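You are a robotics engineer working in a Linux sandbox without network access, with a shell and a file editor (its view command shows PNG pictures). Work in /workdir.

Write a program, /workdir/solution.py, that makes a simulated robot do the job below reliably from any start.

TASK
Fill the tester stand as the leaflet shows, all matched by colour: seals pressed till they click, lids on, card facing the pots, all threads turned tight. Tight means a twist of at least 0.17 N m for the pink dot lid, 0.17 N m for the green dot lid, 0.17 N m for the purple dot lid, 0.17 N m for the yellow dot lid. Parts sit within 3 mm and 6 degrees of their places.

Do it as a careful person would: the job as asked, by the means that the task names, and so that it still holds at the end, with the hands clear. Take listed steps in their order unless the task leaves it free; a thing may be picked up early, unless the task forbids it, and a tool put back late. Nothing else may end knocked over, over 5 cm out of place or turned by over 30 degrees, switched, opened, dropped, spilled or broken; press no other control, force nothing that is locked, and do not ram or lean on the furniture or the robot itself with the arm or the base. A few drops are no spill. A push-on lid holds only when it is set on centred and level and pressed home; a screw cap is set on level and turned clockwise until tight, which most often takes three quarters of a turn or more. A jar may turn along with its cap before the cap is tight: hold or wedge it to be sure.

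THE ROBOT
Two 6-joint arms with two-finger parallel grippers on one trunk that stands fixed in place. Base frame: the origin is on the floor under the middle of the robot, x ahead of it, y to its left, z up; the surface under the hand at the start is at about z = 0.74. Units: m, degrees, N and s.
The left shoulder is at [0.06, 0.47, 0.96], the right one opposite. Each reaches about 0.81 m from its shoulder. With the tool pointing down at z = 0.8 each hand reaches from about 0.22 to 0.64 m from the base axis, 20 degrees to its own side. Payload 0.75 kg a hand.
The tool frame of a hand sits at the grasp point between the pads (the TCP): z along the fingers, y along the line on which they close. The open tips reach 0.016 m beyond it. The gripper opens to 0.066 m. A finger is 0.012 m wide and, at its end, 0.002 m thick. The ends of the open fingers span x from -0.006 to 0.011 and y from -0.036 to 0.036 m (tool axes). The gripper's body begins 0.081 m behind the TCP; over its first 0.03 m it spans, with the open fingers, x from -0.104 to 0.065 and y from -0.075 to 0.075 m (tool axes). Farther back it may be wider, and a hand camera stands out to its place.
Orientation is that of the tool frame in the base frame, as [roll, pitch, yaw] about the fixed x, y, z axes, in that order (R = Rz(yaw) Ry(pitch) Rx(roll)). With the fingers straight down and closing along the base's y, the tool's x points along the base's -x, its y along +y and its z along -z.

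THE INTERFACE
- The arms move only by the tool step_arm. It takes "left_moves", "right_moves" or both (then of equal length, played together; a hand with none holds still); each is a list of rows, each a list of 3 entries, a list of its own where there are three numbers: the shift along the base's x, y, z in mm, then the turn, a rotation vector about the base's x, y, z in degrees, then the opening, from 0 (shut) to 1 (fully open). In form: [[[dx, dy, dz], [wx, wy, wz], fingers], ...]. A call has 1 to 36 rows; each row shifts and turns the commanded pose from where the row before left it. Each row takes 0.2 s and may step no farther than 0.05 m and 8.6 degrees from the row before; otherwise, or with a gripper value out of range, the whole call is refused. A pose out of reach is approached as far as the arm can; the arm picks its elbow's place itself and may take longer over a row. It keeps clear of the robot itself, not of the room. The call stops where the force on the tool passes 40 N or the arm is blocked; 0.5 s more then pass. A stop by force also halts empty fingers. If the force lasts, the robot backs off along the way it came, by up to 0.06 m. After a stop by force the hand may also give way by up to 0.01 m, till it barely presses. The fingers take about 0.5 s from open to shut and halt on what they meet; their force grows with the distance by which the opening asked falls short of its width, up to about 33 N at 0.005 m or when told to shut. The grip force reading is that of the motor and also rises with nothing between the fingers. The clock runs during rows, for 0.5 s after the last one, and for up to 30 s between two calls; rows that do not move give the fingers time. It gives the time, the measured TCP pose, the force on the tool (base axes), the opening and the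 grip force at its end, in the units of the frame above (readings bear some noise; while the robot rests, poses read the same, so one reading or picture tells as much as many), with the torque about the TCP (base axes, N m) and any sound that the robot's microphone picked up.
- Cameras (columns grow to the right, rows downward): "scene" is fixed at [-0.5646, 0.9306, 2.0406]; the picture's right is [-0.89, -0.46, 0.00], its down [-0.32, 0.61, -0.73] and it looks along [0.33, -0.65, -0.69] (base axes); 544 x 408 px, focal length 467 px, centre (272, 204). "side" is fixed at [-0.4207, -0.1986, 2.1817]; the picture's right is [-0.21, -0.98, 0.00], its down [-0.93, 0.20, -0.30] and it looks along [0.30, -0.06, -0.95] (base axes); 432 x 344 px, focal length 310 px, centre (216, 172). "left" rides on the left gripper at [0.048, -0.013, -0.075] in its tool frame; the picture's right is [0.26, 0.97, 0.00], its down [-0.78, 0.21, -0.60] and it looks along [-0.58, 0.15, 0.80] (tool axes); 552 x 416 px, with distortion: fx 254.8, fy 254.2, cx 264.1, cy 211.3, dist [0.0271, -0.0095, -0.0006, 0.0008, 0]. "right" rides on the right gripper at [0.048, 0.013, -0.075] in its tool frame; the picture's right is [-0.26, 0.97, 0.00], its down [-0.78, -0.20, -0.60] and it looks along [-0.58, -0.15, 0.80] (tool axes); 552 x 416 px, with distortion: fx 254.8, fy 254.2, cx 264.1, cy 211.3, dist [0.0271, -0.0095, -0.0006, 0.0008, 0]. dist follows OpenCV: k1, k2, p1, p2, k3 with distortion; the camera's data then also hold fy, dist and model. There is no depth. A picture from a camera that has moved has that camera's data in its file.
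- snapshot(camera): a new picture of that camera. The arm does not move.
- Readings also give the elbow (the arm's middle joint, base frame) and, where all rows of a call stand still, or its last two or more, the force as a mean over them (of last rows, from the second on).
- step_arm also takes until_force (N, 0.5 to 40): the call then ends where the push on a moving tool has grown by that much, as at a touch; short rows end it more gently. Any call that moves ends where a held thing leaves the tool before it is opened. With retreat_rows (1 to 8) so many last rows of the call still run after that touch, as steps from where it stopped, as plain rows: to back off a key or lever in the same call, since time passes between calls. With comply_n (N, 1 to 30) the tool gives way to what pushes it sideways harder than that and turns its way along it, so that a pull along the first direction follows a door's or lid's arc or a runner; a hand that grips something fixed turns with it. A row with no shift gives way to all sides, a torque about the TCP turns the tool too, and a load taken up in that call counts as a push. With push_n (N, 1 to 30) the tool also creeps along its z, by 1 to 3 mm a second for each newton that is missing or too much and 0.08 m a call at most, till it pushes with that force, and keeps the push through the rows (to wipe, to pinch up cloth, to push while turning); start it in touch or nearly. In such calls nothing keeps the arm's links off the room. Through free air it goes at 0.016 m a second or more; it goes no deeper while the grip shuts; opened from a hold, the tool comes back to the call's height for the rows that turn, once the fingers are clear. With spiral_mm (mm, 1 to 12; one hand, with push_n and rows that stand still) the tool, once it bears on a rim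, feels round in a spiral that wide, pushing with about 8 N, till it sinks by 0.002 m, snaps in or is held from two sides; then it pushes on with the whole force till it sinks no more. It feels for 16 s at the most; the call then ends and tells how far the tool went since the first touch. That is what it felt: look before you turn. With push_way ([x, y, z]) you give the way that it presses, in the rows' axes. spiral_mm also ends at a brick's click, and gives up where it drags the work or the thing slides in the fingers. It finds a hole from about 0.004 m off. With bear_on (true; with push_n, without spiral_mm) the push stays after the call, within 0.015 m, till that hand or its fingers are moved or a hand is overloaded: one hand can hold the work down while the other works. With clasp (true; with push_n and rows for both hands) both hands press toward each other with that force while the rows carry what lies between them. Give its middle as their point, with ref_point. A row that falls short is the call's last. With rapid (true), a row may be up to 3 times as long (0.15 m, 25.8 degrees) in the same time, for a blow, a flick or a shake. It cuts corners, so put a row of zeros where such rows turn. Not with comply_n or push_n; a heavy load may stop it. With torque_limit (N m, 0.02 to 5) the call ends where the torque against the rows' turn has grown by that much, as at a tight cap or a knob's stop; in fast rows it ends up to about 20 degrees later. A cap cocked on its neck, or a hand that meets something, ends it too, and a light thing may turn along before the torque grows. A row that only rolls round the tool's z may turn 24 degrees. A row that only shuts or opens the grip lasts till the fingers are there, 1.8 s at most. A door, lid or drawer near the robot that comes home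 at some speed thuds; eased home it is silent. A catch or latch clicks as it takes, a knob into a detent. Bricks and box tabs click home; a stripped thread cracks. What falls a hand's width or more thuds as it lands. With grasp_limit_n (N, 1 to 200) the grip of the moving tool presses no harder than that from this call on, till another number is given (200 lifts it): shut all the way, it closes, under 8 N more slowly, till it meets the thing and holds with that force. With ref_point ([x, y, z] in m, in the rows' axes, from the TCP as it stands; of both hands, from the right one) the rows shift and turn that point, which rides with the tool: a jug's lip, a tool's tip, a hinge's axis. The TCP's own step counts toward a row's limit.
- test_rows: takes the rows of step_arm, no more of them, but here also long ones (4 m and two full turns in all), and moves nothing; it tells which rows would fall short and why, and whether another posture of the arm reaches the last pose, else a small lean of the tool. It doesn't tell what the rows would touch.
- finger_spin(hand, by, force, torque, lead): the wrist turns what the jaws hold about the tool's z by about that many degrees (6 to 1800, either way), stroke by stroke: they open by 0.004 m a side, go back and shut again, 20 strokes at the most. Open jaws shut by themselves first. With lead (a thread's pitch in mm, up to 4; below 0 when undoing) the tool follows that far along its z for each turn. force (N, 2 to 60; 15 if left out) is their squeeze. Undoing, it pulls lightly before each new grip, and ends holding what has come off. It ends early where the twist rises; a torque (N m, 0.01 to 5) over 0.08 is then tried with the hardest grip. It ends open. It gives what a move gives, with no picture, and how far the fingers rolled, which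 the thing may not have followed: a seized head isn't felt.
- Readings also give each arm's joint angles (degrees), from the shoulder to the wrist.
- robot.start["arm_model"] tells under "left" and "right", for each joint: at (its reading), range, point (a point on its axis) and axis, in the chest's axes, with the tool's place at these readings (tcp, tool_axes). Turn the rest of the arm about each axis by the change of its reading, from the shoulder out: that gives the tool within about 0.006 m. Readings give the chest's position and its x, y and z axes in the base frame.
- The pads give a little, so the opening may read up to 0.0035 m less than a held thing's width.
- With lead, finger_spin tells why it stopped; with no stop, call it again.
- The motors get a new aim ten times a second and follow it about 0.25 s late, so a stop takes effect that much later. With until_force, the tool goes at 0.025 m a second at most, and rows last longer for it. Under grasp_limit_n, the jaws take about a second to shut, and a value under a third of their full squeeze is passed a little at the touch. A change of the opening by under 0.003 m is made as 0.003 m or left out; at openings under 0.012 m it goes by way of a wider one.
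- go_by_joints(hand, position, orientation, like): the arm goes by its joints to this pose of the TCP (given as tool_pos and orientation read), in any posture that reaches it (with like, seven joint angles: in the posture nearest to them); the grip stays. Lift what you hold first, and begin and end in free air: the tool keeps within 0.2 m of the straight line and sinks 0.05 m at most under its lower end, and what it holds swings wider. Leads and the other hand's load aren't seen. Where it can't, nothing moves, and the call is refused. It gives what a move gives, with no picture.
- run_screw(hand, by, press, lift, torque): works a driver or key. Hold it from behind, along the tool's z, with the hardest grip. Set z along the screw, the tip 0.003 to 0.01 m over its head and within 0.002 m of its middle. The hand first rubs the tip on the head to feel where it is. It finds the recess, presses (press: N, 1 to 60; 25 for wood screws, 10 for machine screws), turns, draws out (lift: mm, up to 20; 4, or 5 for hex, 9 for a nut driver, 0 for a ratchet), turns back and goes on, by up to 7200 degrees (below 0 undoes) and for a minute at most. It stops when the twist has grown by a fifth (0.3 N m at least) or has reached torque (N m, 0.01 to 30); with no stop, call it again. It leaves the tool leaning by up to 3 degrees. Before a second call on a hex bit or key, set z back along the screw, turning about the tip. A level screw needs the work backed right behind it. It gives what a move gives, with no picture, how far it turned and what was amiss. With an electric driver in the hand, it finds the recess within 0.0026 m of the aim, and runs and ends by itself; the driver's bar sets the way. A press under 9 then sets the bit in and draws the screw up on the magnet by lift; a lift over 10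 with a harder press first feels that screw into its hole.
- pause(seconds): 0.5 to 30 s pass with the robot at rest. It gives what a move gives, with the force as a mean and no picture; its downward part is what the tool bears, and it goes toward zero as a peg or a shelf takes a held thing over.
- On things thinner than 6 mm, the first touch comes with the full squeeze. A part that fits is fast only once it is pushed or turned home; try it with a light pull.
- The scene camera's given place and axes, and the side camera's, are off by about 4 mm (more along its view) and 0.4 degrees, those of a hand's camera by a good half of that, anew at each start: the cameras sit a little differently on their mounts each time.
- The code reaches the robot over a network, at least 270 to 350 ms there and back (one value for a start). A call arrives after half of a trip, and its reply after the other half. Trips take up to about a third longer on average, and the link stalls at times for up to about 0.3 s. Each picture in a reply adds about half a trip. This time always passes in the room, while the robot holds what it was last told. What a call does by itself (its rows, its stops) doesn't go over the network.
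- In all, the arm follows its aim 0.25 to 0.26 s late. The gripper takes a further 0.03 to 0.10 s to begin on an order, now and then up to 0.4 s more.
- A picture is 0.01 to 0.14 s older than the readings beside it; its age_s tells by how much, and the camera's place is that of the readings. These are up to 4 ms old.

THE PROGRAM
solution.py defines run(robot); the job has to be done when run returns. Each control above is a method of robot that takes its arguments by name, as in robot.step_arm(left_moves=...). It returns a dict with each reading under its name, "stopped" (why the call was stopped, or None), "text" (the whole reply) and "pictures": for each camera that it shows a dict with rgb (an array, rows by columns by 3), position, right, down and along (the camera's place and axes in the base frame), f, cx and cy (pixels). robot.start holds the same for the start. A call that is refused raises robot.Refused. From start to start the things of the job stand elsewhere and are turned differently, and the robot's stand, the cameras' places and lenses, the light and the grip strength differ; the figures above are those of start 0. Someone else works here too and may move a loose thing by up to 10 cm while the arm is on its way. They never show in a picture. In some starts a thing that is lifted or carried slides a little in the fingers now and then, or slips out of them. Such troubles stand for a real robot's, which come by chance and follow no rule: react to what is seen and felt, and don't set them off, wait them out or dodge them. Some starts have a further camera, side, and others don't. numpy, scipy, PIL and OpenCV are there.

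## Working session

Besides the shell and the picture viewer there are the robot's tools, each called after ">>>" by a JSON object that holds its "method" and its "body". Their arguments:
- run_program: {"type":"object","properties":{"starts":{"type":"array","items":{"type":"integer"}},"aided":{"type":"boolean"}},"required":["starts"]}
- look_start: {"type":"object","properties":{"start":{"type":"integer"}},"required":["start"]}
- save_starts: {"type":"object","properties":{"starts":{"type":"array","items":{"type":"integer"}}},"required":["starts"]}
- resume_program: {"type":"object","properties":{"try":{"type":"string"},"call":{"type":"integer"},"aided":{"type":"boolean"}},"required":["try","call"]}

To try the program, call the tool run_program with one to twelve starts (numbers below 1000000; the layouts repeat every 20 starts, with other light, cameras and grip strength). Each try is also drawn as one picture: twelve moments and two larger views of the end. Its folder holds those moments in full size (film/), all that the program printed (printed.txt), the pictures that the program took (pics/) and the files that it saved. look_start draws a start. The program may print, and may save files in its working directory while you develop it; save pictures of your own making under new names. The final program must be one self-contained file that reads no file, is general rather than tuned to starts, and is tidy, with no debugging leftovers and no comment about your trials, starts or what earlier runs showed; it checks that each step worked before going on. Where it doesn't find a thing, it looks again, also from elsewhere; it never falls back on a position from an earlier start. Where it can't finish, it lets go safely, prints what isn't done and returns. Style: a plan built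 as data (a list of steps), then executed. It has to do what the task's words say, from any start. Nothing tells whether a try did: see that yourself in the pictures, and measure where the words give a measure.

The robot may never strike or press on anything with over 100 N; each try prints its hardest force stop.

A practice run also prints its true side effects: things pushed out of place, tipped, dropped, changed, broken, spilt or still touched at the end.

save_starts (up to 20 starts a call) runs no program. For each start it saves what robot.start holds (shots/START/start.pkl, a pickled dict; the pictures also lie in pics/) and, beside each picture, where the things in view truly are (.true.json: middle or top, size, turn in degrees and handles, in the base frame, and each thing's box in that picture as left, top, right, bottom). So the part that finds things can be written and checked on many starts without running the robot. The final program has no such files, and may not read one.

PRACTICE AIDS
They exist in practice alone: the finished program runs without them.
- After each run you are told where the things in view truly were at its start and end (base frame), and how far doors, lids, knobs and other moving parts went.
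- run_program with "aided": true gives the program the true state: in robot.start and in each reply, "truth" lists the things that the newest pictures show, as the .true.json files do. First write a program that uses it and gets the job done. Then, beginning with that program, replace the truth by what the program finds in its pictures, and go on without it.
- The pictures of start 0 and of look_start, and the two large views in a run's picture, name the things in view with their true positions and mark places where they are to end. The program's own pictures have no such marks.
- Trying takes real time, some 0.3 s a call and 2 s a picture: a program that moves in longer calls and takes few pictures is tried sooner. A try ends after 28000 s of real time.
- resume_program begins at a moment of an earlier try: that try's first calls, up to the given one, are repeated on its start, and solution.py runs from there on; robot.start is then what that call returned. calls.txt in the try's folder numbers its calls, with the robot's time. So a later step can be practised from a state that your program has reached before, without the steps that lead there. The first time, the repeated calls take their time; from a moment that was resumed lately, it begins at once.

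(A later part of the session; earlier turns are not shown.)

```bash
cd /workdir/w && ls && wc -l core.py arm.py vis.py job.py harness.py e12.py cfg.py && cat cfg.py mk.sh && cat core.py arm.py
```

```text
a.png
arm.py
b.png
ba.py
ba2.py
ba3.pkl
base.py
c.png
cfg.py
core.py
dev.py
devfit.py
e1.py
e10.py
e11.py
e12.py
e2.py
e3.py
e3h.py
e4.py
e5.py
e6.py
e7.py
e8.py
e9.py
ed.py
fing.pkl
fing.py
fing2.py
fing3.py
fit.py
harness.py
hs.py
job.py
job_v1.py
job_v2.py
kin.py
lag.py
lay.py
left0.png
left1.png
lg.py
lib.py
mask_left.png
mask_right.png
mk.sh
mont.py
p.py
plot.py
right0.png
right1.png
s1.py
s2.py
scene0.png
scene1.png
sv.py
t.py
t1.py
t2.py
t3.py
t4.py
t5.py
t6.py
t7.py
t8.py
t9.py
truth.py
tw.py
vd.py
vis.py
vis_v1.py
vt.py
   72 core.py
   90 arm.py
  299 vis.py
  742 job.py
   96 harness.py
   20 e12.py
    1 cfg.py
 1320 total
resume=('021_start17',553)
cd /workdir/w; cat core.py arm.py vis.py job.py harness.py e12.py > ../solution.py; python -c "import sys; sys.path.insert(0,\"/workdir\"); import solution"; date
import itertools

import numpy as np
import cv2
from scipy.optimize import least_squares
from scipy.spatial.transform import Rotation

DOWN = np.diag([-1.0, 1.0, -1.0])
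UP = np.array([0.0, 0.0, 1.0])
SHOULDER = {'left': np.array([0.06, 0.47, 0.96]), 'right': np.array([0.06, -0.47, 0.96])}
UPPER_ARM, FOREARM, HAND = np.array([0.06, 0.0, 0.3]), 0.3, 0.2
JOINT_STIFFNESS = np.radians([43, 265, 227, 10, 37, 10.4])


def turn(vector):
    return Rotation.from_rotvec(vector, degrees=True).as_matrix()


def rz(angle):
    return turn([0, 0, angle])


def ry(angle):
    return turn([0, angle, 0])


def rotvec(R):
    return Rotation.from_matrix(R).as_rotvec(degrees=True)


def wrap(angle, period=360.0):
    return (angle + period / 2) % period - period / 2


def bearing(v):
    return np.degrees(np.arctan2(v[1], v[0]))


def at_height(p, z):
    return np.array([p[0], p[1], z])


norm = np.linalg.norm


def forward(hand, q):
    """Tool position, tool axes and Jacobian (per degree) at the joint angles q."""
    R0 = rz(q[0])
    R1 = R0 @ ry(q[1])
    R2 = R1 @ ry(q[2])
    R3 = R2 @ rz(q[3])
    R4 = R3 @ ry(q[4])
    R5 = R4 @ rz(q[5])
    base = SHOULDER[hand]
    elbow = base + R1 @ UPPER_ARM
    wrist = elbow + R2[:, 2] * FOREARM
    p = wrist + R5[:, 2] * HAND
    axes = [(base, R0[:, 2]), (base, R0[:, 1]), (elbow, R1[:, 1]), (elbow, R2[:, 2]), (wrist, R3[:, 1]), (wrist, R4[:, 2])]
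    J = np.array([np.r_[np.cross(a, p - o), a] for o, a in axes]).T * np.pi / 180
    return p, R5, J


def inverse(hand, p, R):
    w = p - HAND * R[:, 2] - SHOULDER[hand]
    upper = norm(UPPER_ARM)
    d = min(norm(w), upper + FOREARM - 1e-4)
    line = np.degrees(np.arctan2(np.hypot(w[0], w[1]), w[2]))
    shoulder = line - np.degrees(np.arccos((upper ** 2 + d * d - FOREARM ** 2) / (2 * upper * d)) + np.arctan2(UPPER_ARM[0], UPPER_ARM[2]))
    forearm = line + np.degrees(np.arccos((FOREARM ** 2 + d * d - upper ** 2) / (2 * FOREARM * d)))
    M = (rz(bearing(w)) @ ry(forearm)).T @ R
    return np.array([bearing(w), shoulder, forearm - shoulder, bearing(M[:2, 2]),
                     np.degrees(np.arccos(np.clip(M[2, 2], -1, 1))), bearing([-M[2, 0], M[2, 1]])])


class Arm:
    """One arm, in the poses that its motors read. Aims lead the wanted joint angles by sag, friction and load."""

    def __init__(self, robot, hand):
        self.robot, self.hand = robot, hand
        self.bias, self.way, self.push = np.zeros((2, 6)), np.zeros(6), np.zeros(3)
        self.sounds = ''
        self.read(robot.start)
        self.opening = min(self.width / 0.066, 1.0)
        self.command = None

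    def read(self, reply):
        hand = self.hand
        self.stopped = reply.get('stopped')
        self.p = np.array(reply[hand + '_tool_pos'])
        q = np.array(reply[hand + '_joint angles'])[[0, 1, 3, 4, 5, 6]]
        q *= [-1, 1, 1, -1, 1, -1] if hand == 'left' else 1
        p, _, J = forward(hand, q)
        self.q = q + np.linalg.pinv(J[:3]) @ (self.p - p)
        self.R = forward(hand, self.q)[1]
        self.width = reply[hand + '_gripper_width']
        self.sounds += reply.get('heard') or ''
        self.force, self.twist = norm(reply[hand + '_wrist_force']), abs(reply[hand + '_torque'][2])

    def start_at(self, p, R):
        """Goes to a free pose by the joints, after which the commanded pose is known."""
        angles = Rotation.from_matrix(R).as_euler('xyz', degrees=True)
        self.read(self.robot.go_by_joints(hand=self.hand, position=[float(v) for v in p], orientation=angles.tolist()))
        self.command = (np.array(p, float), R)

    def aim(self, q, way=0.0, push=(0, 0, 0)):
        p, _, J = forward(self.hand, q)
        out = norm((p - SHOULDER[self.hand])[:2])
        sag = np.array([0, -2.2 * out, -0.6, 0, 0, 0])
        friction = np.array([0.22, 0.2 + out, 0.45, 0.1, 0.11, 0.25]) * way
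        bias = (self.bias[0] * (1 - way) + self.bias[1] * (1 + way)) / 2
        return forward(self.hand, q + sag + friction + bias + np.degrees(J[:3].T @ push) / JOINT_STIFFNESS)[:2]

    def play(self, path, push=None, opening=None, still=0, learn=True, **options):
        """Runs a list of joint poses, a row each, while the push on the work changes evenly to the given force."""
        push = self.push if push is None else np.array(push, float)
        self.opening = self.opening if opening is None else opening
        poses, last, way = [], self.q, np.zeros(6)
        for k, q in enumerate(path, 1):
            moving = np.abs(q - last) > 0.03
            way, last = np.where(moving, np.sign(q - last), way), np.where(moving, q, last)
            poses.append(self.aim(q, np.where(way, way, 0.6 * self.way), self.push + (push - self.push) * k / len(path)))
        self.way, self.push = np.where(way, way, self.way), push
        rows = []
        for p, R in poses + poses[-1:] * still:
            shift, spin = p - self.command[0], rotvec(R @ self.command[1].T)
            rolling = norm(shift) < 1e-6 and norm(np.cross(spin, R[:, 2])) < 1e-3
            parts = int(max(norm(shift) / 0.049, norm(spin) / (23.5 if rolling else 8.5))) + 1
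            rows += [[(1000 * shift / parts).tolist(), (spin / parts).tolist(), float(self.opening)]] * parts
            self.command = (p, R)
        for first in range(0, len(rows), 36):
            reply = self.robot.step_arm(**{self.hand + '_moves': rows[first:first + 36]}, **options)
            self.read(reply)
            if reply['stopped'] or 'short by' in reply['text']:
                self.command, self.push = self.aim(self.q), np.zeros(3)
                return False
        if learn and not push.any():
            self.bias = np.clip(self.bias + 0.8 * (way == [[-1], [1]]) * (path[-1] - self.q), -0.7, 0.7)
        return True

    def move(self, p, R, step=0.04, **options):
        """Moves along a straight line; the wrist rolls the way that its range allows."""
        goal = inverse(self.hand, p, R)
        count = int(max(norm(p - self.p) / step, abs(goal[5] - self.q[5] - goal[0] + self.q[0]) / 7.5, norm(rotvec(R @ self.R.T)) / 7.5)) + 1
        path = [inverse(self.hand, self.p + (p - self.p) * t, forward(self.hand, self.q + (goal - self.q) * t)[1])
                for t in np.arange(1, count + 1) / count]
        return self.play(path, **options)

    def trim(self, poses, joints, lever, **options):
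        """Small moves of the point at the lever (tool axes) by few joints, which the friction upsets least."""
        weight = np.array([1, 1, 1 in joints, 0.002, 0.002, 0.05])
        J = forward(self.hand, self.q)[2]
        J[:3] += np.cross(J[3:].T, self.R @ lever).T
        solver = np.linalg.pinv(J * weight[:, None] * np.isin(range(6), joints)) * weight
        changes = [solver @ np.r_[p - self.p + (R - self.R) @ lever, np.radians(rotvec(R @ self.R.T))] for p, R in poses]
        return self.play([self.q + change * (np.abs(change) > 0.06) for change in changes], **options)

    def grip(self, opening, still=4, **options):
        self.opening = opening
        self.read(self.robot.step_arm(**{self.hand + '_moves': [[[0, 0, 0], [0, 0, 0], float(opening)]] * still}, **options))
        if self.stopped:
            self.command, self.push = self.aim(self.q), np.zeros(3)
        return self.width
```

```bash
cd /workdir/w && sed -n 1,420p job.py
```

```text
# ---------------------------------------------------------------- the hands

TIP = np.array([0.0037, 0.0, 0.016])
PAD = np.array([0.0033, 0.0, 0.010])
CLEAR_HEIGHT, CARRY_HEIGHT, FREE_HEIGHT = 0.822, 0.85, 0.875


class Trouble(Exception):
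    """A step has not worked this time."""


def attitude(heading, tilt=0.0, sideways=0.0):
    """Fingers down with the camera behind them, tipped out along the heading and then to its left."""
    return rz(heading) @ ry(-tilt) @ turn([sideways, 0, 0]) @ DOWN


def hand_points(width):
    """Points on the outside of the fingers and on the front of the gripper's body, in tool axes."""
    fingers = [[x, s * (width / 2 + y), 0.016 - back] for s in (-1, 1) for back in np.arange(0.001, 0.08, 0.008)
               for x in (0.0085 + 0.21 * back, -0.001 - 0.36 * back) for y in (0, 0.0033 + 0.42 * back)]
    return np.array(fingers + [[x, y, -0.081] for x in np.linspace(-0.104, 0.065, 8) for y in np.linspace(-0.075, 0.075, 7)])


class Hand(Arm):
    """An arm with its camera, in true poses: it learns from its pictures how far the readings are off."""

    def __init__(self, robot, hand):
        super().__init__(robot, hand)
        self.mount, self.mount_shifts = nominal_mount(hand), []
        self.lean, self.roll, self.rise = np.zeros(3), 0.0, 0.0
        self.held, self.hold = None, None
        self.parked, self.idle_twists = False, []

    def radial(self, p):
        return bearing(p - SHOULDER[self.hand])

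    def leaning(self, p):
        return turn(rz(self.radial(p)) @ self.lean)

    def pose(self):
        return self.p + UP * self.rise, self.leaning(self.p) @ self.R @ rz(self.roll)

    def reading(self, p, R):
        return p - UP * self.rise, self.leaning(p).T @ R @ rz(-self.roll)

    def reaches(self, p, R, spare=0.0):
        p, R = self.reading(p, R)
        if not 0.2 < norm(p - HAND * R[:, 2] - SHOULDER[self.hand]) < 0.595 - spare:
            return False
        q = inverse(self.hand, p, R)
        return q[1] < 68.5 and abs(q[3]) < 110 and 20 < q[4] < 122 and abs(q[5]) < 165

    def go(self, p, R, step=0.04, **options):
        self.parked = False
        arrived = self.move(*self.reading(p, R), step, **options)
        self.carry()
        if not arrived and self.stopped:
            raise Trouble(f'the {self.hand} hand was {self.stopped}')

    def lever(self):
        """The point that fine moves are meant for, in tool axes: the foot of what is held, or else the fingertips."""
        return self.hold[0] + self.hold[1] @ self.held.foot if self.held else TIP

    def miss(self, p, R):
        here, axes = self.pose()
        return p - here + (R - axes) @ self.lever()

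    def nudge(self, p, R):
        """Corrects the place sideways, by the wrist alone."""
        self.trim([self.reading(p, R)], (3, 4, 5), self.lever())
        self.carry()

    def feel(self, points, R, push=0.0):
        """Goes through points close by, by the wrist and the shoulder's lift, and ends with a push downward."""
        self.trim([self.reading(p, R) for p in points], (1, 3, 4, 5), self.lever(), push=(0, 0, -push), learn=False)
        self.carry()

    def lower(self, p, R, rows, push):
        self.feel(np.linspace(p - UP * self.miss(p, R)[2], p, rows + 1)[1:], R, push)

    def free_height(self):
        return FREE_HEIGHT if not self.held else CLEAR_HEIGHT + 1.1 * self.hold[0][2]

    def rise_to(self, z):
        p, R = self.pose()
        if p[2] < z - 0.004:
            self.go(at_height(p, z), R, 0.025, push=(0, 0, 0))

    def travel(self, p, R, **options):
        """Up to a free height, across, and down to the pose."""
        if norm((p - self.pose()[0])[:2]) > 0.03:
            height = max(p[2] + 0.01, self.free_height())
            self.rise_to(height)
            self.go(at_height(p, height), R, **options)
        self.go(p, R, 0.012, **options)

    def settle(self, p, R, way):
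        """Arrives slowly along the way, which leaves the joints on a known side of their friction."""
        self.go(p - 0.012 * way, R, 0.012)
        self.go(p, R, 0.006)
        self.nudge(p, R)

    def roll_to(self, angle):
        """Rolls the wrist alone."""
        count = int(abs(angle - self.q[5]) / 22) + 1
        self.play([np.r_[self.q[:5], roll] for roll in np.linspace(self.q[5], angle, count + 1)[1:]], learn=False)
        if not self.push.any():
            self.idle_twists.append(self.twist)

    def park(self):
        if not self.parked:
            p, R = SHOULDER[self.hand] + [0.27, 0, 0.02], attitude(0)
            if self.command is None:
                self.start_at(p, R)
            else:
                self.rise_to(self.free_height())
                self.go(p, R, 0.048, opening=None if self.held else 1.0)
            self.parked = True

    def take_hold(self, thing):
        p, R = self.pose()
        self.held, self.hold = thing, ((thing.p - p) @ R, R.T @ thing.R)

    def still_holds(self):
        if self.held and self.width < 0.2 * GRIP[self.held.kind][2]:
            self.held.p, self.held.R = at_height(self.held.p, TRAY_FLOOR), rz(self.held.yaw)
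            self.held = None
        return self.held is not None

    def carry(self):
        if self.held:
            p, R = self.pose()
            self.held.p, self.held.R = p + R @ self.hold[0], R @ self.hold[1]

    def look(self):
        picture = self.robot.snapshot(camera=self.hand)['pictures'][self.hand]
        if len(self.mount_shifts) < 3 and self.width > 0.065:
            self.find_mount(picture)
        return View(picture, *self.pose(), self.mount, self.width)

    def find_mount(self, picture):
        """Finds where the camera really sits from the outlines of the open fingers."""
        place, axes = nominal_mount(self.hand)
        view, pairs = View(picture, np.zeros(3), np.eye(3), (place, axes), None), finger_edges(self.width)
        normals, steps, grid = view.normals(pairs), np.full((len(pairs), 3), -0.6), np.arange(-8, 9) / 1000
        shift = view.slide(pairs[:, 0], normals, steps, np.array([[x, y, z] for x in grid for y in grid for z in grid[::2]]))
        motion, support = view.fit(lambda more, _: (pairs[:, 0] + shift + more, normals, steps), np.zeros(3), np.eye(6)[:, :3] * 0.003)
        if support > 0.8:
            self.mount_shifts.append(shift + motion[:3])
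            self.mount = (place - np.median(self.mount_shifts, axis=0), axes)

    def overlook(self, point, heading=None, distance=0.36, least_tilt=0):
        """Looks at a point from above, so that it shows just clear of the fingertips."""
        heading = self.radial(point) if heading is None else heading
        for tilt in range(least_tilt, 50, 5):
            R = attitude(heading, tilt)
            p = point - R @ (self.mount[0] + distance * np.array([-0.35, 0, 0.94]))
            if self.reaches(p, R, 0.01):
                self.rise_to(FREE_HEIGHT)
                self.go(p, R, 0.048, opening=1.0)
                return self.look()


# ---------------------------------------------------------------- the job

GRIP = {'pot': (0.024, 1.0, 0.048), 'seal': (0.0145, 0.5, 0.013), 'lid': (0.013, 1.0, 0.049), 'card': (0.08, 0.45, 0.002)}
KINDS = ('pot', 'seal', 'lid')
TIGHT = 0.17
SEAT = {'pot': (0.0, 0.008), 'seal': (0.038, 0.004), 'lid': (0.036, 0.007)}
PATCH = {'pot': (0.025, 0.03, 0.1), 'seal': (0.006, 0.028, 0.06), 'lid': (0.024, 0.022, 0.048)}
SLOTTED = np.diag([0.005, 0.0003, 0.004, 4, 4, 0.2])
STAND_YAW, CARD_SLANT = -90.0, 9.0
LOOSE, UNSETTLED = np.diag([0.005, 0.005, 0.003, 0, 0, 0]), np.diag([0.003, 0.003, 0.003, 4, 4, 0])
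LEANING, SLIDING = np.diag([0.005, 0.005, 0.002, 2, 2, 3]), np.diag([0.002, 0.0004, 0.002, 0.5, 2.5, 0])
SPOTS = np.array([[0.48, 0.0], [0.42, 0.28], [0.42, -0.28], [0.34, 0.0], [0.54, 0.26], [0.54, -0.26], [0.6, 0.0],
                  [0.34, 0.2], [0.34, -0.2], [0.4, 0.42], [0.4, -0.42], [0.5, 0.13], [0.5, -0.13]])


class Job:
    def __init__(self, robot):
        self.hands = [Hand(robot, name) for name in SHOULDER]
        self.stand, self.card = Thing('stand'), Thing('card')
        self.parts = {(kind, colour): Thing(kind, colour) for kind in KINDS for colour in COLOURS}
        self.seated, self.survey_views, self.berth = [], [], None

    def use(self, hand):
        for other in self.hands:
            if other is not hand or hand.command is None:
                other.park()
        return hand

    def nearest_hand(self, p, hands=None):
        return min(hands or self.hands, key=lambda hand: norm(p[:2] - SHOULDER[hand.hand][:2]))

    def others(self, *but):
        return [thing for thing in (self.stand, self.card, *self.parts.values()) if thing.p is not None and thing not in but]

    # ------------------------------------------------------------ seeing

    def body(self, thing):
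        return [thing] + (self.seated if thing is self.stand else [])

    def locate(self, view, thing, freedom, within=0.0, seeds=None, pivot=None, enough=0.55, ample=0.75):
        """Fits the thing to the picture from each seed pose and keeps the best fit, if it is good enough."""
        body = self.body(thing)
        best = (enough, None, [(part.p, part.R) for part in body])
        for p, R in [(thing.p, thing.R)] if seeds is None else seeds:
            if thing.p is not None:
                displace(body[1:], p - thing.p, R @ thing.R.T, thing.p)
            thing.p, thing.R = p, R
            motion, support = view.match(body, self.others(*body), p if pivot is None else pivot, freedom, within)
            if support > best[0]:
                best = (support, motion, [(part.p, part.R) for part in body])
            if support > ample:
                break
        for part, pose in zip(body, best[2]):
            part.p, part.R = pose
        return best[1]

    def kind_at(self, view, colour, point):
        """Which kind of loose thing, if any, fits a patch of colour."""
        if self.stand.p is not None and materials_seen(self.body(self.stand), view.eye, point[None] - view.eye)[0] != GROUND:
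            return None
        for kind in ('lid', 'seal', 'pot'):
            thing = Thing(kind, colour)
            thing.p = at_height(view.on_plane(view.pixels(point), TRAY_FLOOR + PATCH[kind][0]), TRAY_FLOOR)
            if view.match([thing], [], thing.p, LOOSE, 0.02)[1] > (0.7 if kind == 'pot' else 0.8) and (kind != 'lid' or view.shows_lid(thing)):
                return kind

    def seeds(self, view, thing):
        """Poses from which to fit a thing: where it was last seen, and where patches of its colours suggest."""
        last = thing.p
        if last is not None:
            yield last, thing.R
        if thing is self.stand:
            tags = [(well[0], tag) for colour, well in WELLS.items() for tag in view.blobs(colour, TABLE + DECK, 0.015, 0.05)]
            for (x, a), (x2, b) in itertools.combinations(tags, 2):
                if x2 > x and abs(norm(b - a) - (x2 - x)) < 0.012:
                    R = rz(bearing(b - a))
                    yield (a + b) / 2 - R @ [(x + x2) / 2, TAG_Y, DECK], R
        elif thing is self.card:
            yield from ((at_height(self.whereabouts(thing) if last is None else last, TRAY_FLOOR), rz(STAND_YAW + yaw)) for yaw in (0, -8, 8, -16, 16))
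        else:
            height, least, most = PATCH[thing.kind]
            for p in view.blobs(thing.colour, TRAY_FLOOR + height, least, most):
                if min(norm((p - shoulder)[:2]) for shoulder in SHOULDER.values()) < 0.7:
                    if self.kind_at(view, thing.colour, p) == thing.kind:
                        yield at_height(p, TRAY_FLOOR), np.eye(3)

    def whereabouts(self, thing):
        """Where a thing was last seen, or else where things of its kind are likely to be."""
        if thing.p is not None:
            return thing.p[:2]
        if thing is self.card:
            return np.median([self.parts['pot', colour].p[:2] for colour in COLOURS], axis=0) + [0.11, 0]
        return SPOTS[0 if thing is self.stand else 1 if thing.kind == 'pot' else 2]

    def see(self, hand, view, thing):
        """Finds the thing in the picture. The stand also tells how the hand really leans and how high it is."""
        if thing is self.card:
            return any(self.locate(view, thing, LEANING, within, self.seeds(view, thing), enough=0.62) is not None for within in (0.02, 0.1))
        if thing is not self.stand:
            return self.locate(view, thing, LOOSE, 0.02, self.seeds(view, thing), enough=0.65, ample=0.8) is not None
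        p = hand.pose()[0]
        if self.locate(view, thing, np.diag([0.01, 0.01, 0.003, 1.5, 1.5, 4]), 0.02, self.seeds(view, thing), p) is None:
            return False
        level = turn(rotvec(rz(thing.yaw) @ thing.R.T))
        drop = UP * (TABLE - (level @ (thing.p - p) + p)[2])
        displace(self.body(thing), drop, level, p)
        view.eye, view.axes = level @ (view.eye - p) + p + drop, level @ view.axes
        hand.lean, hand.rise = hand.lean + rz(-hand.radial(p)) @ rotvec(level), hand.rise + drop[2]
        hand.carry()
        return True

    def find(self, thing, hand=None):
        """Looks for a thing where it was last seen, then all over the table."""
        around = self.whereabouts(thing)
        for spot in [around] + [spot for spot in sorted(SPOTS, key=lambda spot: norm(spot - around)) if norm(spot - around) > 0.02]:
            free = [other for other in self.hands if not other.held]
            looker = self.use(hand if hand in free else self.nearest_hand(spot, free))
            view = looker.overlook(at_height(spot, TABLE), least_tilt=20 * (thing is self.card))
            if view and self.see(looker, view, thing):
                return view
        raise Trouble(f'the {thing.name} is nowhere to be seen')

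    def survey(self):
        for hand in self.hands:
            self.find(self.stand, hand)
            self.find_roll(hand)
            self.survey_views.append(hand.overlook(np.array([0.33, SHOULDER[hand.hand][1] / 6, TABLE]), 0, 0.4))
            wanted = [thing for (kind, _), thing in self.parts.items() if (kind == 'pot') == (hand.hand == 'left')]
            while wanted:
                view = self.find(wanted.pop(0), hand)
                self.survey_views.append(view)
                wanted = [thing for thing in wanted if not self.see(hand, view, thing)]
            if self.card.p is None:
                self.find(self.card, hand)

    def find_roll(self, hand):
        """Finds how far the hand is turned from its reading, by how the stand moves between two pictures."""
        heading, middle, sights = hand.radial(self.stand.p), self.stand.p, []
        for side in (0.08, -0.08, 0.04, -0.04):
            view = hand.overlook(middle + rz(heading) @ [0, side, 0], heading, 0.33)
            if view and self.see(hand, view, self.stand):
                sights.append((hand.pose()[0], self.stand.p))
                moved, slipped = np.subtract(sights[-1], sights[0])
                if norm(moved) > 0.07 and norm(slipped) < 0.17 * norm(moved):
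                    error = wrap(bearing(moved) - bearing(moved - slipped))
                    hand.roll -= error
                    displace([self.stand], 0, rz(error), hand.pose()[0])
                    return
        raise Trouble('the stand could not be sighted from two places')

    # ------------------------------------------------------------ the stand

    def free_table(self, grid):
        """Which points of the table the survey showed as bare wood or under the stand."""
        votes = 0
        for view in self.survey_views:
            warmth, brightness = view.log @ CHROMA[1], view.log.mean(2)
            bright = (view.clear > 0) & (brightness > np.percentile(brightness[view.clear > 0], 75) - 0.55)
            wood = bright & (np.abs(warmth - np.percentile(warmth[bright], 60) - 0.02) < 0.12)
            votes = votes + view.sample(np.float32(np.where(wood, 1.0, -0.9) * view.clear), view.pixels(grid))
        return (votes > 0) | (np.abs(self.stand.local(grid)[..., :2]) < [0.158, 0.065]).all(-1)

    def choose_berth(self):
        """The free place for the stand from which the wells are least far for both arms."""
        cell = 0.004
        grid = np.stack(np.meshgrid(np.arange(0.16, 0.7, cell), np.arange(-0.36, 0.36, cell), [TABLE], indexing='ij'), -1)[:, :, 0]
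        taken = np.float32(~self.free_table(grid))
        crowding = sum(cv2.blur(taken, (int(long / cell) | 1, int(wide / cell) | 1)) for long, wide in ((0.305, 0.105), (0.33, 0.11)))
        far = np.max([norm(grid + rz(STAND_YAW) @ well - shoulder, axis=2) for well in WELLS.values() for shoulder in SHOULDER.values()], axis=0)
        return grid.reshape(-1, 3)[(far + 0.8 * crowding).argmin()]

    def stand_route(self):
        """Poses (place, yaw) by which the stand comes to its berth; it turns in the middle between the trays."""
        p, yaw = self.stand.p, self.stand.yaw
        change = wrap(STAND_YAW - yaw)
        turning_place = self.berth + [0.085, 0, 0]
        corners = [(p, yaw)] + [(turning_place, yaw), (turning_place, yaw + 0.8 * change)] * int(abs(change) > 20) + [(self.berth, yaw + change)]
        route = [(p, yaw)]
        for (a, first), (b, last) in zip(corners, corners[1:]):
            count = int(max(norm(b - a) / 0.008, abs(last - first) / 4)) + 1
            route += [(a + (b - a) * k / count, first + (last - first) * k / count) for k in range(1, count + 1)]
        return route

    @staticmethod
    def stand_grip(place, yaw, along, facing, tilt, sideways):
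        """The pose of fingers that hold the wood between two wells."""
        R = attitude(yaw + facing, tilt, sideways)
        depth = 0.005 * np.sin(np.radians(tilt)) + 0.012 * abs(np.sin(np.radians(sideways)))
        return place + rz(yaw) @ [along, WELLS['pink'][1], WELL_FLOOR + depth] - R @ TIP, R

    def bring_stand(self):
        if self.berth is None:
            self.berth = self.choose_berth()
        for _ in range(8):
            if norm(self.stand.p - self.berth) < 0.012 and abs(wrap(self.stand.yaw - STAND_YAW)) < 5:
                return
            self.drag_stand()
        raise Trouble('the stand does not come within reach')

    def drag_stand(self):
        def way(hand, grip):
            poses = (self.stand_grip(*pose, *grip) for pose in self.stand_route())
            return list(itertools.takewhile(lambda pose: hand.reaches(*pose), poses))

        def merit(choice):
            hand, (along, _, tilt, sideways) = choice
            poses = way(*choice)
            if not poses or not hand.reaches(poses[0][0] - 0.045 * poses[0][1][:, 2], poses[0][1], 0.004):
                return -np.inf
            room = min(self.clearance(*pose, 0.05, self.stand) for pose in poses[::4])
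            return len(poses) - (tilt / 12) ** 2 - abs(sideways) / 3 - abs(along) * 50 - 2000 * max(0, 0.01 - room)

        hand, grip = max(itertools.product(self.hands, itertools.product((0, -0.074, 0.074), (90, -90), range(0, 41, 10), (0, 8, -8))), key=merit)
        if merit((hand, grip)) == -np.inf:
            raise Trouble('no hand reaches the stand')

        def pose():
            return self.stand_grip(self.stand.p, self.stand.yaw, *grip)

        self.approach(self.use(hand), self.stand, pose, 0.75)
        hand.settle(*pose(), pose()[1][:, 2])
        hand.go(*pose(), push=(0, 0, -4))
        self.close(hand, 0.0235)
        poses = way(hand, grip) or [pose()]
        p, R = poses[-1]
        if hand.play([inverse(hand.hand, *hand.reading(*pose)) for pose in poses]):
            hand.go(p + 0.7 * at_height(p - hand.pose()[0], 0), R, 0.005)
        hand.play([hand.q], push=(0, 0, 0), learn=False)
        self.stand.p = at_height(hand.pose()[0], TABLE)
        hand.grip(0.7)
        self.find(self.stand, hand)

    # ------------------------------------------------------------ gripping

    def clearance(self, p, R, width, *but):
        points = hand_points(width) @ R.T + p
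        near = [thing for thing in self.others(*but) if norm(thing.p - p) < 0.25]
        return min([solid.distance(thing.local(points)).min() for thing in near for solid in thing.solids[:2]], default=1.0)

    def approach(self, hand, thing, pose, opening, back=0.045, aside=0.0):
        """Hovers before the pose until a picture from there confirms it."""
        for _ in range(3):
            p, R = pose()
            hover = p - back * R[:, 2]
            if not hand.reaches(hover, R, -0.008):
                break
            hand.travel(hover + aside * R[:, 1], R, opening=opening)
            if not self.see(hand, hand.look(), thing):
                self.find(thing)
                break
            moved = norm(pose()[0] - p)
            if moved < 0.008:
                return
            if moved > 0.025:
                break
```

```bash
cd /workdir/w && sed -n 420,742p job.py
```

```text
                break
        raise Trouble(f'the {thing.name} is not where it was')

    @staticmethod
    def close(hand, width):
        if not max(width - 0.004, 0.0004) < hand.grip(0.0) < width + 0.004:
            raise Trouble('the fingers closed on the wrong width')

    def grasp(self, hand, thing, pose, aside=0.0):
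        _, opening, width = GRIP[thing.kind]
        self.approach(self.use(hand), self.stand if thing in self.seated else thing, pose, opening, aside=aside)
        self.seated = [other for other in self.seated if other is not thing]
        p, R = pose()
        if aside:
            hand.go(p - 0.04 * R[:, 2], R, 0.015)
        hand.settle(p, R, R[:, 2])
        self.close(hand, width)
        p, R = hand.pose()
        upright = thing.R[:, 2] - R[:, 1] * (R[:, 1] @ thing.R[:, 2])
        sideways = R[:, 1] * np.sign(R[:, 1] @ thing.R[:, 1] + 1e-9)
        thing.R = np.c_[np.cross(sideways, upright / norm(upright)), sideways, upright / norm(upright)]
        thing.p = thing.p - R[:, 1] * (R[:, 1] @ (thing.p - p))
        hand.take_hold(thing)
        hand.go(p + UP * (0.03 if thing is self.card else 0.02), R, 0.01)
        self.see_held(hand, hand.look())

    def see_held(self, hand, view):
        """Finds how the held thing sits in the fingers, where it may have slid."""
        thing, (p, R) = hand.held, hand.pose()
        if not hand.still_holds():
            raise Trouble(f'the {thing.name} slipped out')
        if thing is not self.card:
            seeds = [(thing.p - UP * down + R[:, 0] * along, thing.R) for down in (0, 0.004, 0.008) for along in (0, -0.004, 0.004)]
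            if self.locate(view, thing, np.kron(np.eye(2), R) @ SLIDING, 0, seeds, p + R @ PAD, enough=0.5, ample=0.6) is not None:
                hand.take_hold(thing)

    def sight(self, hand):
        """Looks at the stand, and at what the hand holds."""
        view, before = hand.look(), self.stand.world(list(WELLS.values()))
        seen = self.see(hand, view, self.stand)
        if hand.held:
            self.see_held(hand, view)
        if not seen:
            self.find(self.stand)
        if not seen or norm(self.stand.world(list(WELLS.values())) - before, axis=1).max() > 0.025:
            raise Trouble('the stand is not where it was')

    def line_up(self, hand, pose, tolerance):
        """Comes down to a pose just above the stand, and corrects it by pictures."""
        p, R = pose()
        hand.go(p + UP * 0.008, R, 0.012)
        hand.go(p, R, 0.006)
        for _ in range(4):
            self.sight(hand)
            miss = norm(hand.miss(*pose())[:2])
            hand.nudge(*pose())
            if miss < tolerance:
                break

    def let_go(self, hand, opening):
        hand.play([hand.q], push=(0, 0, 0), learn=False)
        hand.held = None
        hand.grip(opening)

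    def recover(self):
        """Draws the hands up after a trouble. What is carried stays in the hand."""
        for hand in self.hands:
            if not hand.parked and hand.command:
                if not hand.still_holds():
                    self.let_go(hand, max(hand.opening, min(1.0, hand.width / 0.066 + 0.2)))
                hand.rise_to(hand.free_height())

    # ------------------------------------------------------------ pots, seals and lids

    def seat_of(self, thing):
        return self.stand.world(WELLS[thing.colour] + UP * SEAT[thing.kind][0])

    def choose_heading(self, hand, tilt, thing, base, preferred, *ignored):
        """The cost and the heading of the best grip on a round thing that stands at the base."""
        height, opening, _ = GRIP[thing.kind]
        options = [(np.inf, 0)]
        for heading in hand.radial(base) + np.arange(-80, 81, 10):
            R = attitude(heading, tilt)
            p = base + UP * height - R @ PAD
            if hand.reaches(p, R, 0.004) and hand.reaches(at_height(p, CARRY_HEIGHT), R, 0.004):
                room = self.clearance(p, R, 0.066 * opening, *ignored)
                options.append((abs(wrap(heading - preferred)) / 40 + 1000 * max(0, 0.003 - room), heading))
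        return min(options)

    def seat_heading(self, hand, tilt, thing):
        own = [self.parts[kind, thing.colour] for kind in KINDS]
        return self.choose_heading(hand, tilt, thing, self.seat_of(thing), self.stand.yaw + 90, *own)

    def pick_up(self, thing):
        """Takes a round thing with the hand and the tilt with which it can also be set on its seat."""
        choices = []
        for hand, tilt in itertools.product(self.hands, range(0, 46, 3)):
            put = self.seat_heading(hand, tilt, thing)
            take = self.choose_heading(hand, tilt, thing, thing.p, hand.radial(thing.p), thing) if put[0] < np.inf else put
            choices.append((tilt / 6 + take[0] + put[0], hand, tilt, take[1]))
        cost, hand, tilt, heading = min(choices, key=lambda choice: choice[0])
        if cost == np.inf:
            raise Trouble(f'no hand reaches both the {thing.name} and its place')
        R = attitude(heading, tilt)
        self.grasp(hand, thing, lambda: (thing.world(UP * GRIP[thing.kind][0]) - R @ PAD, R))
        return hand

    def holder(self, thing):
        return next((self.use(hand) for hand in self.hands if hand.held is thing), None)

    def set_on(self, kind, colour):
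        thing, opening = self.parts[kind, colour], GRIP[kind][1]
        hand = self.holder(thing) or self.pick_up(thing)
        tilt = np.degrees(np.arcsin(-hand.hold[1][0, 2]))
        cost, heading = self.seat_heading(hand, tilt, thing)
        heading = heading if cost < np.inf else hand.radial(self.seat_of(thing))

        def pose(above):
            R = attitude(heading, tilt)
            R = turn(np.degrees(np.cross(R @ hand.hold[1][:, 2], UP))) @ R
            return self.seat_of(thing) + UP * above - R @ hand.hold[0], R

        hand.travel(*pose(CARRY_HEIGHT - 0.01 - pose(0)[0][2]))
        self.sight(hand)
        entry = SEAT[kind][1] + 0.004
        self.line_up(hand, lambda: pose(entry), 0.0015)
        p, R = pose(0)
        hand.lower(p, R, 4, 2)
        for radius in (0.002, 0.004):
            if -hand.miss(p, R)[2] > 0.003:
                hand.feel([p + rz(angle) @ [radius, 0, 0] for angle in range(0, 360, 45)] + [p], R, 3)
        if -hand.miss(p, R)[2] > SEAT[kind][1] * 0.5 + 0.002:
            raise Trouble(f'the {thing.name} does not go down')
        self.let_go(hand, min(opening, 0.93))
        thing.p, thing.R = self.seat_of(thing), np.eye(3)
        self.seated.append(thing)
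        hand.go(hand.pose()[0] + UP * 0.045, hand.pose()[1], 0.015)
        if not (self.sits(hand, hand.look(), thing) or self.sits(hand, hand.overlook(thing.p, distance=0.22), thing)):
            raise Trouble(f'the {thing.name} does not sit right')

    def sits(self, hand, view, thing):
        """Whether the picture shows the thing on its seat."""
        if not (view and self.see(hand, view, self.stand)):
            return False
        if thing.kind == 'seal':
            return view.shows_seal(thing)
        seat = self.seat_of(thing)
        seeds = [(seat + UP * up, np.eye(3)) for up in (0, 0.004, 0.008)]
        if self.locate(view, thing, UNSETTLED, 0.008, seeds, enough=0.45, ample=0.6) is None:
            return False
        if norm((thing.p - seat)[:2]) > 0.003 or thing.p[2] - seat[2] > 0.004:
            return False
        thing.p, thing.R = seat, np.eye(3)
        return True

    def bear_on(self, hand, thing, height, opening):
        """Sets the tips of the parted fingers on top of a seated thing."""
        R = attitude(self.stand.yaw + 90)

        def pose():
            return thing.p + UP * (height + 0.002) - R @ TIP, R

        self.approach(hand, self.stand, pose, opening, 0.035)
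        hand.settle(*pose(), -UP)
        hand.lower(pose()[0] - UP * 0.002, R, 2, 8)

    def press_seal(self, colour):
        seal = self.parts['seal', colour]
        hand = self.use(self.nearest_hand(seal.p))
        self.bear_on(hand, seal, 0.0063, 0.35)
        hand.sounds, q = '', hand.q
        for force in (26, 34, 41, 47):
            if 'snap' in hand.sounds or not hand.play([q] * 3, push=(0, 0, -force)):
                break
        hand.play([hand.q] * 3, push=(0, 0, 0), learn=False)
        hand.rise_to(0.84)
        if 'snap' not in hand.sounds:
            raise Trouble(f'the {seal.name} did not click')
        seal.p = self.seat_of(seal) - UP * 0.002

    def screw_on(self, colour):
        lid = self.parts['lid', colour]
        hand = self.use(self.nearest_hand(lid.p))
        self.run_down(hand, lid)
        self.tighten(hand, lid)

    def run_down(self, hand, lid):
        """Runs the lid down its thread, in two strokes of the wrist."""
        def pose(heading=self.stand.yaw + 90):
            R = attitude(heading)
            return lid.p + UP * 0.011 - R @ [0.0005, 0, PAD[2]], R

        self.approach(hand, self.stand, pose, 0.93, 0.04)
        p, R = pose(hand.radial(lid.p) + 155)
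        hand.roll_to(-155)
        hand.settle(p, R, -UP)
        for stroke in range(2):
            if stroke:
                hand.roll_to(-155)
                hand.nudge(p, R)
            self.close(hand, GRIP['lid'][2])
            hand.play([hand.q] * 2, push=(0, 0, -10))
            hand.roll_to(155)
            self.let_go(hand, 0.93)
        hand.rise_to(0.84)
        hand.roll_to(0)
        lid.p = self.seat_of(lid) - UP * 0.004

    def tighten(self, hand, lid):
        """Twists the lid under a firm push, which wedges the pot in its well, till the twist is felt."""
        self.bear_on(hand, lid, 0.024, 0.58)
        middle, R = hand.p + hand.R @ TIP, hand.R
        path = [inverse(hand.hand, middle - rz(-angle) @ R @ TIP, rz(-angle) @ R) for angle in range(0, 101, 4)]
        force, twists = 33, []
        hand.play(path[:1] * 3, push=(0, 0, -force))
        for first in range(1, len(path), 5):
            force += np.clip(35.5 - hand.force, -4, 4)
            if hand.stopped or not hand.play(path[first:first + 5], push=(0, 0, -force)):
                break
            twists.append(hand.twist - np.median(hand.idle_twists))
            if len(twists) >= 3 and np.mean(twists[-2:]) > 1.35 * TIGHT:
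                break
        hand.play([hand.q] * 3, push=(0, 0, 0), learn=False)
        hand.rise_to(0.84)
        self.twists = twists
        if len(twists) < 2 or np.mean(sorted(twists)[-2:]) < 1.15 * TIGHT:
            raise Trouble(f'the {lid.name} is not tight')

    # ------------------------------------------------------------ the card

    @staticmethod
    def card_grip(p, R, tilt):
        """The pose of fingers that pinch the top of a card, tipped along it."""
        axes = R @ attitude(0, tilt)
        return p + R @ [-0.03, 0, GRIP['card'][0]] - axes @ PAD, axes

    def card_tilt(self, hand, *places):
        return next((tilt for tilt in range(0, 37, 3) if all(hand.reaches(*self.card_grip(*place, tilt), 0.006) for place in places)), 36)

    def pick_up_card(self):
        card, hand = self.card, self.hands[0]
        tilt = self.card_tilt(hand, (card.p + UP * 0.04, card.R), (self.stand.world(SLOT + UP * 0.07), self.stand.R @ ry(-CARD_SLANT)))
        self.grasp(hand, card, lambda: self.card_grip(card.p, card.R, tilt), aside=-0.05)
        return hand

    def second_view(self):
        """The right hand's picture of the slot, placed so that the stand is where the left hand saw it."""
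        hand, p, R = self.hands[1], self.stand.p, self.stand.R
        for heading in (50, 60, 40):
            view = hand.overlook(self.stand.world(SLOT + UP * 0.05), self.stand.yaw + 90 + heading, 0.4, 20)
            if view and self.see(hand, view, self.stand):
                back = R @ self.stand.R.T
                view.eye, view.axes = back @ (view.eye - self.stand.p) + p, back @ view.axes
                displace(self.body(self.stand), p - self.stand.p, back, self.stand.p)
                yield view

    def watch_card(self, hand):
        """Finds how the card sits in the fingers, whose own camera sees it only edge-on."""
        card, (p, R) = self.card, hand.pose()
        freedom = np.kron(np.eye(2), R) * [0.005, 0.0002, 0.005, 0.2, 5, 0.3]
        seeds = [(card.p - UP * down, card.R) for down in (0, 0.006, 0.012, -0.006, 0.018)]
        if not any(self.locate(view, card, freedom, 0, seeds, p + R @ PAD, enough=0.5, ample=0.7) is not None for view in self.second_view()):
            raise Trouble('the card cannot be made out in the hand')
        hand.take_hold(card)

    def insert_card(self):
        """Dips the near corner into the slot, draws it against the slot's end and lets the far corner sink."""
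        card = self.card
        hand = self.holder(card) or self.pick_up_card()

        def pose(inside, above):
            """The card's near corner so far from its place along the slot, and so far above the rail."""
            R = self.stand.R @ ry(-CARD_SLANT) @ hand.hold[1].T
            return self.stand.world(at_height(SLOT + card.foot, RAIL_TOP) + [inside, 0, above]) - R @ hand.lever(), R

        hand.travel(*pose(0.01, 0.04))
        self.sight(hand)
        self.watch_card(hand)
        self.line_up(hand, lambda: pose(0.008, 0.006), 0.001)
        hand.lower(*pose(0.008, -0.009), 8, 0)
        self.watch_card(hand)
        if self.stand.local(card.world(card.foot))[2] > RAIL_TOP - 0.005:
            raise Trouble('the card misses the slot')
        hand.feel([pose(inside, -0.009)[0] for inside in np.linspace(0.006, -0.005, 6)], pose(0, 0)[1])
        self.let_go(hand, GRIP['card'][1])
        hand.go(hand.pose()[0] + UP * 0.045, hand.pose()[1], 0.01)
        self.card_lean()

    def card_lean(self):
        """Makes sure that the card is down in the slot, and tells how far it leans to the rear."""
        card = self.card
        for view in self.second_view():
            slot, R = self.stand.world(SLOT), self.stand.R
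            seeds = [(slot, R @ turn([lean, 0, 0])) for lean in (0, 5, -5)]
            if self.locate(view, card, np.kron(np.eye(2), R) @ SLOTTED, 0, seeds, enough=0.55, ample=0.9) is not None:
                off, askew = (card.p - slot) @ R, rotvec(R.T @ card.R)
                self.twists = off, askew
                if abs(off[0]) > 0.004 or off[2] > 0.005 or abs(askew[1]) > 2.5:
                    raise Trouble('the card is not down in the slot')
                self.locate(view, card, np.kron(np.eye(2), R) @ (SLOTTED * [0.3, 1, 0.1, 1, 0, 1]), 0, [(slot, R @ turn([askew[0], 0, 0]))])
                return -rotvec(R.T @ card.R)[0]
        self.find(card)
        raise Trouble('the card is not in the slot')

    def straighten_card(self):
        """Tips a leaning card right over, which sets its foot against one side of the slot, and then back flat onto that side."""
        lean = self.card_lean()
        if abs(lean) < 2.2:
            return
        hand, start = self.use(self.hands[0]), 0.0016 * abs(lean)
        tilt = self.card_tilt(hand, (self.stand.world(SLOT + UP * 0.05), self.stand.R))

        def pose(over=start):
            return self.card_grip(self.stand.world(SLOT + [0, over * np.sign(lean), 0]), self.stand.R, tilt)

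        self.approach(hand, self.stand, pose, 0.25)
        self.line_up(hand, pose, 0.001)
        for first, last in ((start, 0.0155), (0.0155, -0.006), (-0.006, -0.0086)):
            hand.feel([pose(over)[0] for over in np.linspace(first, last, int(abs(last - first) / 0.001) + 2)], pose()[1])
        hand.grip(0.45)
        hand.go(hand.pose()[0] + UP * 0.045, hand.pose()[1], 0.01)
        if abs(self.card_lean()) > 2.6:
            raise Trouble('the card still leans')
```

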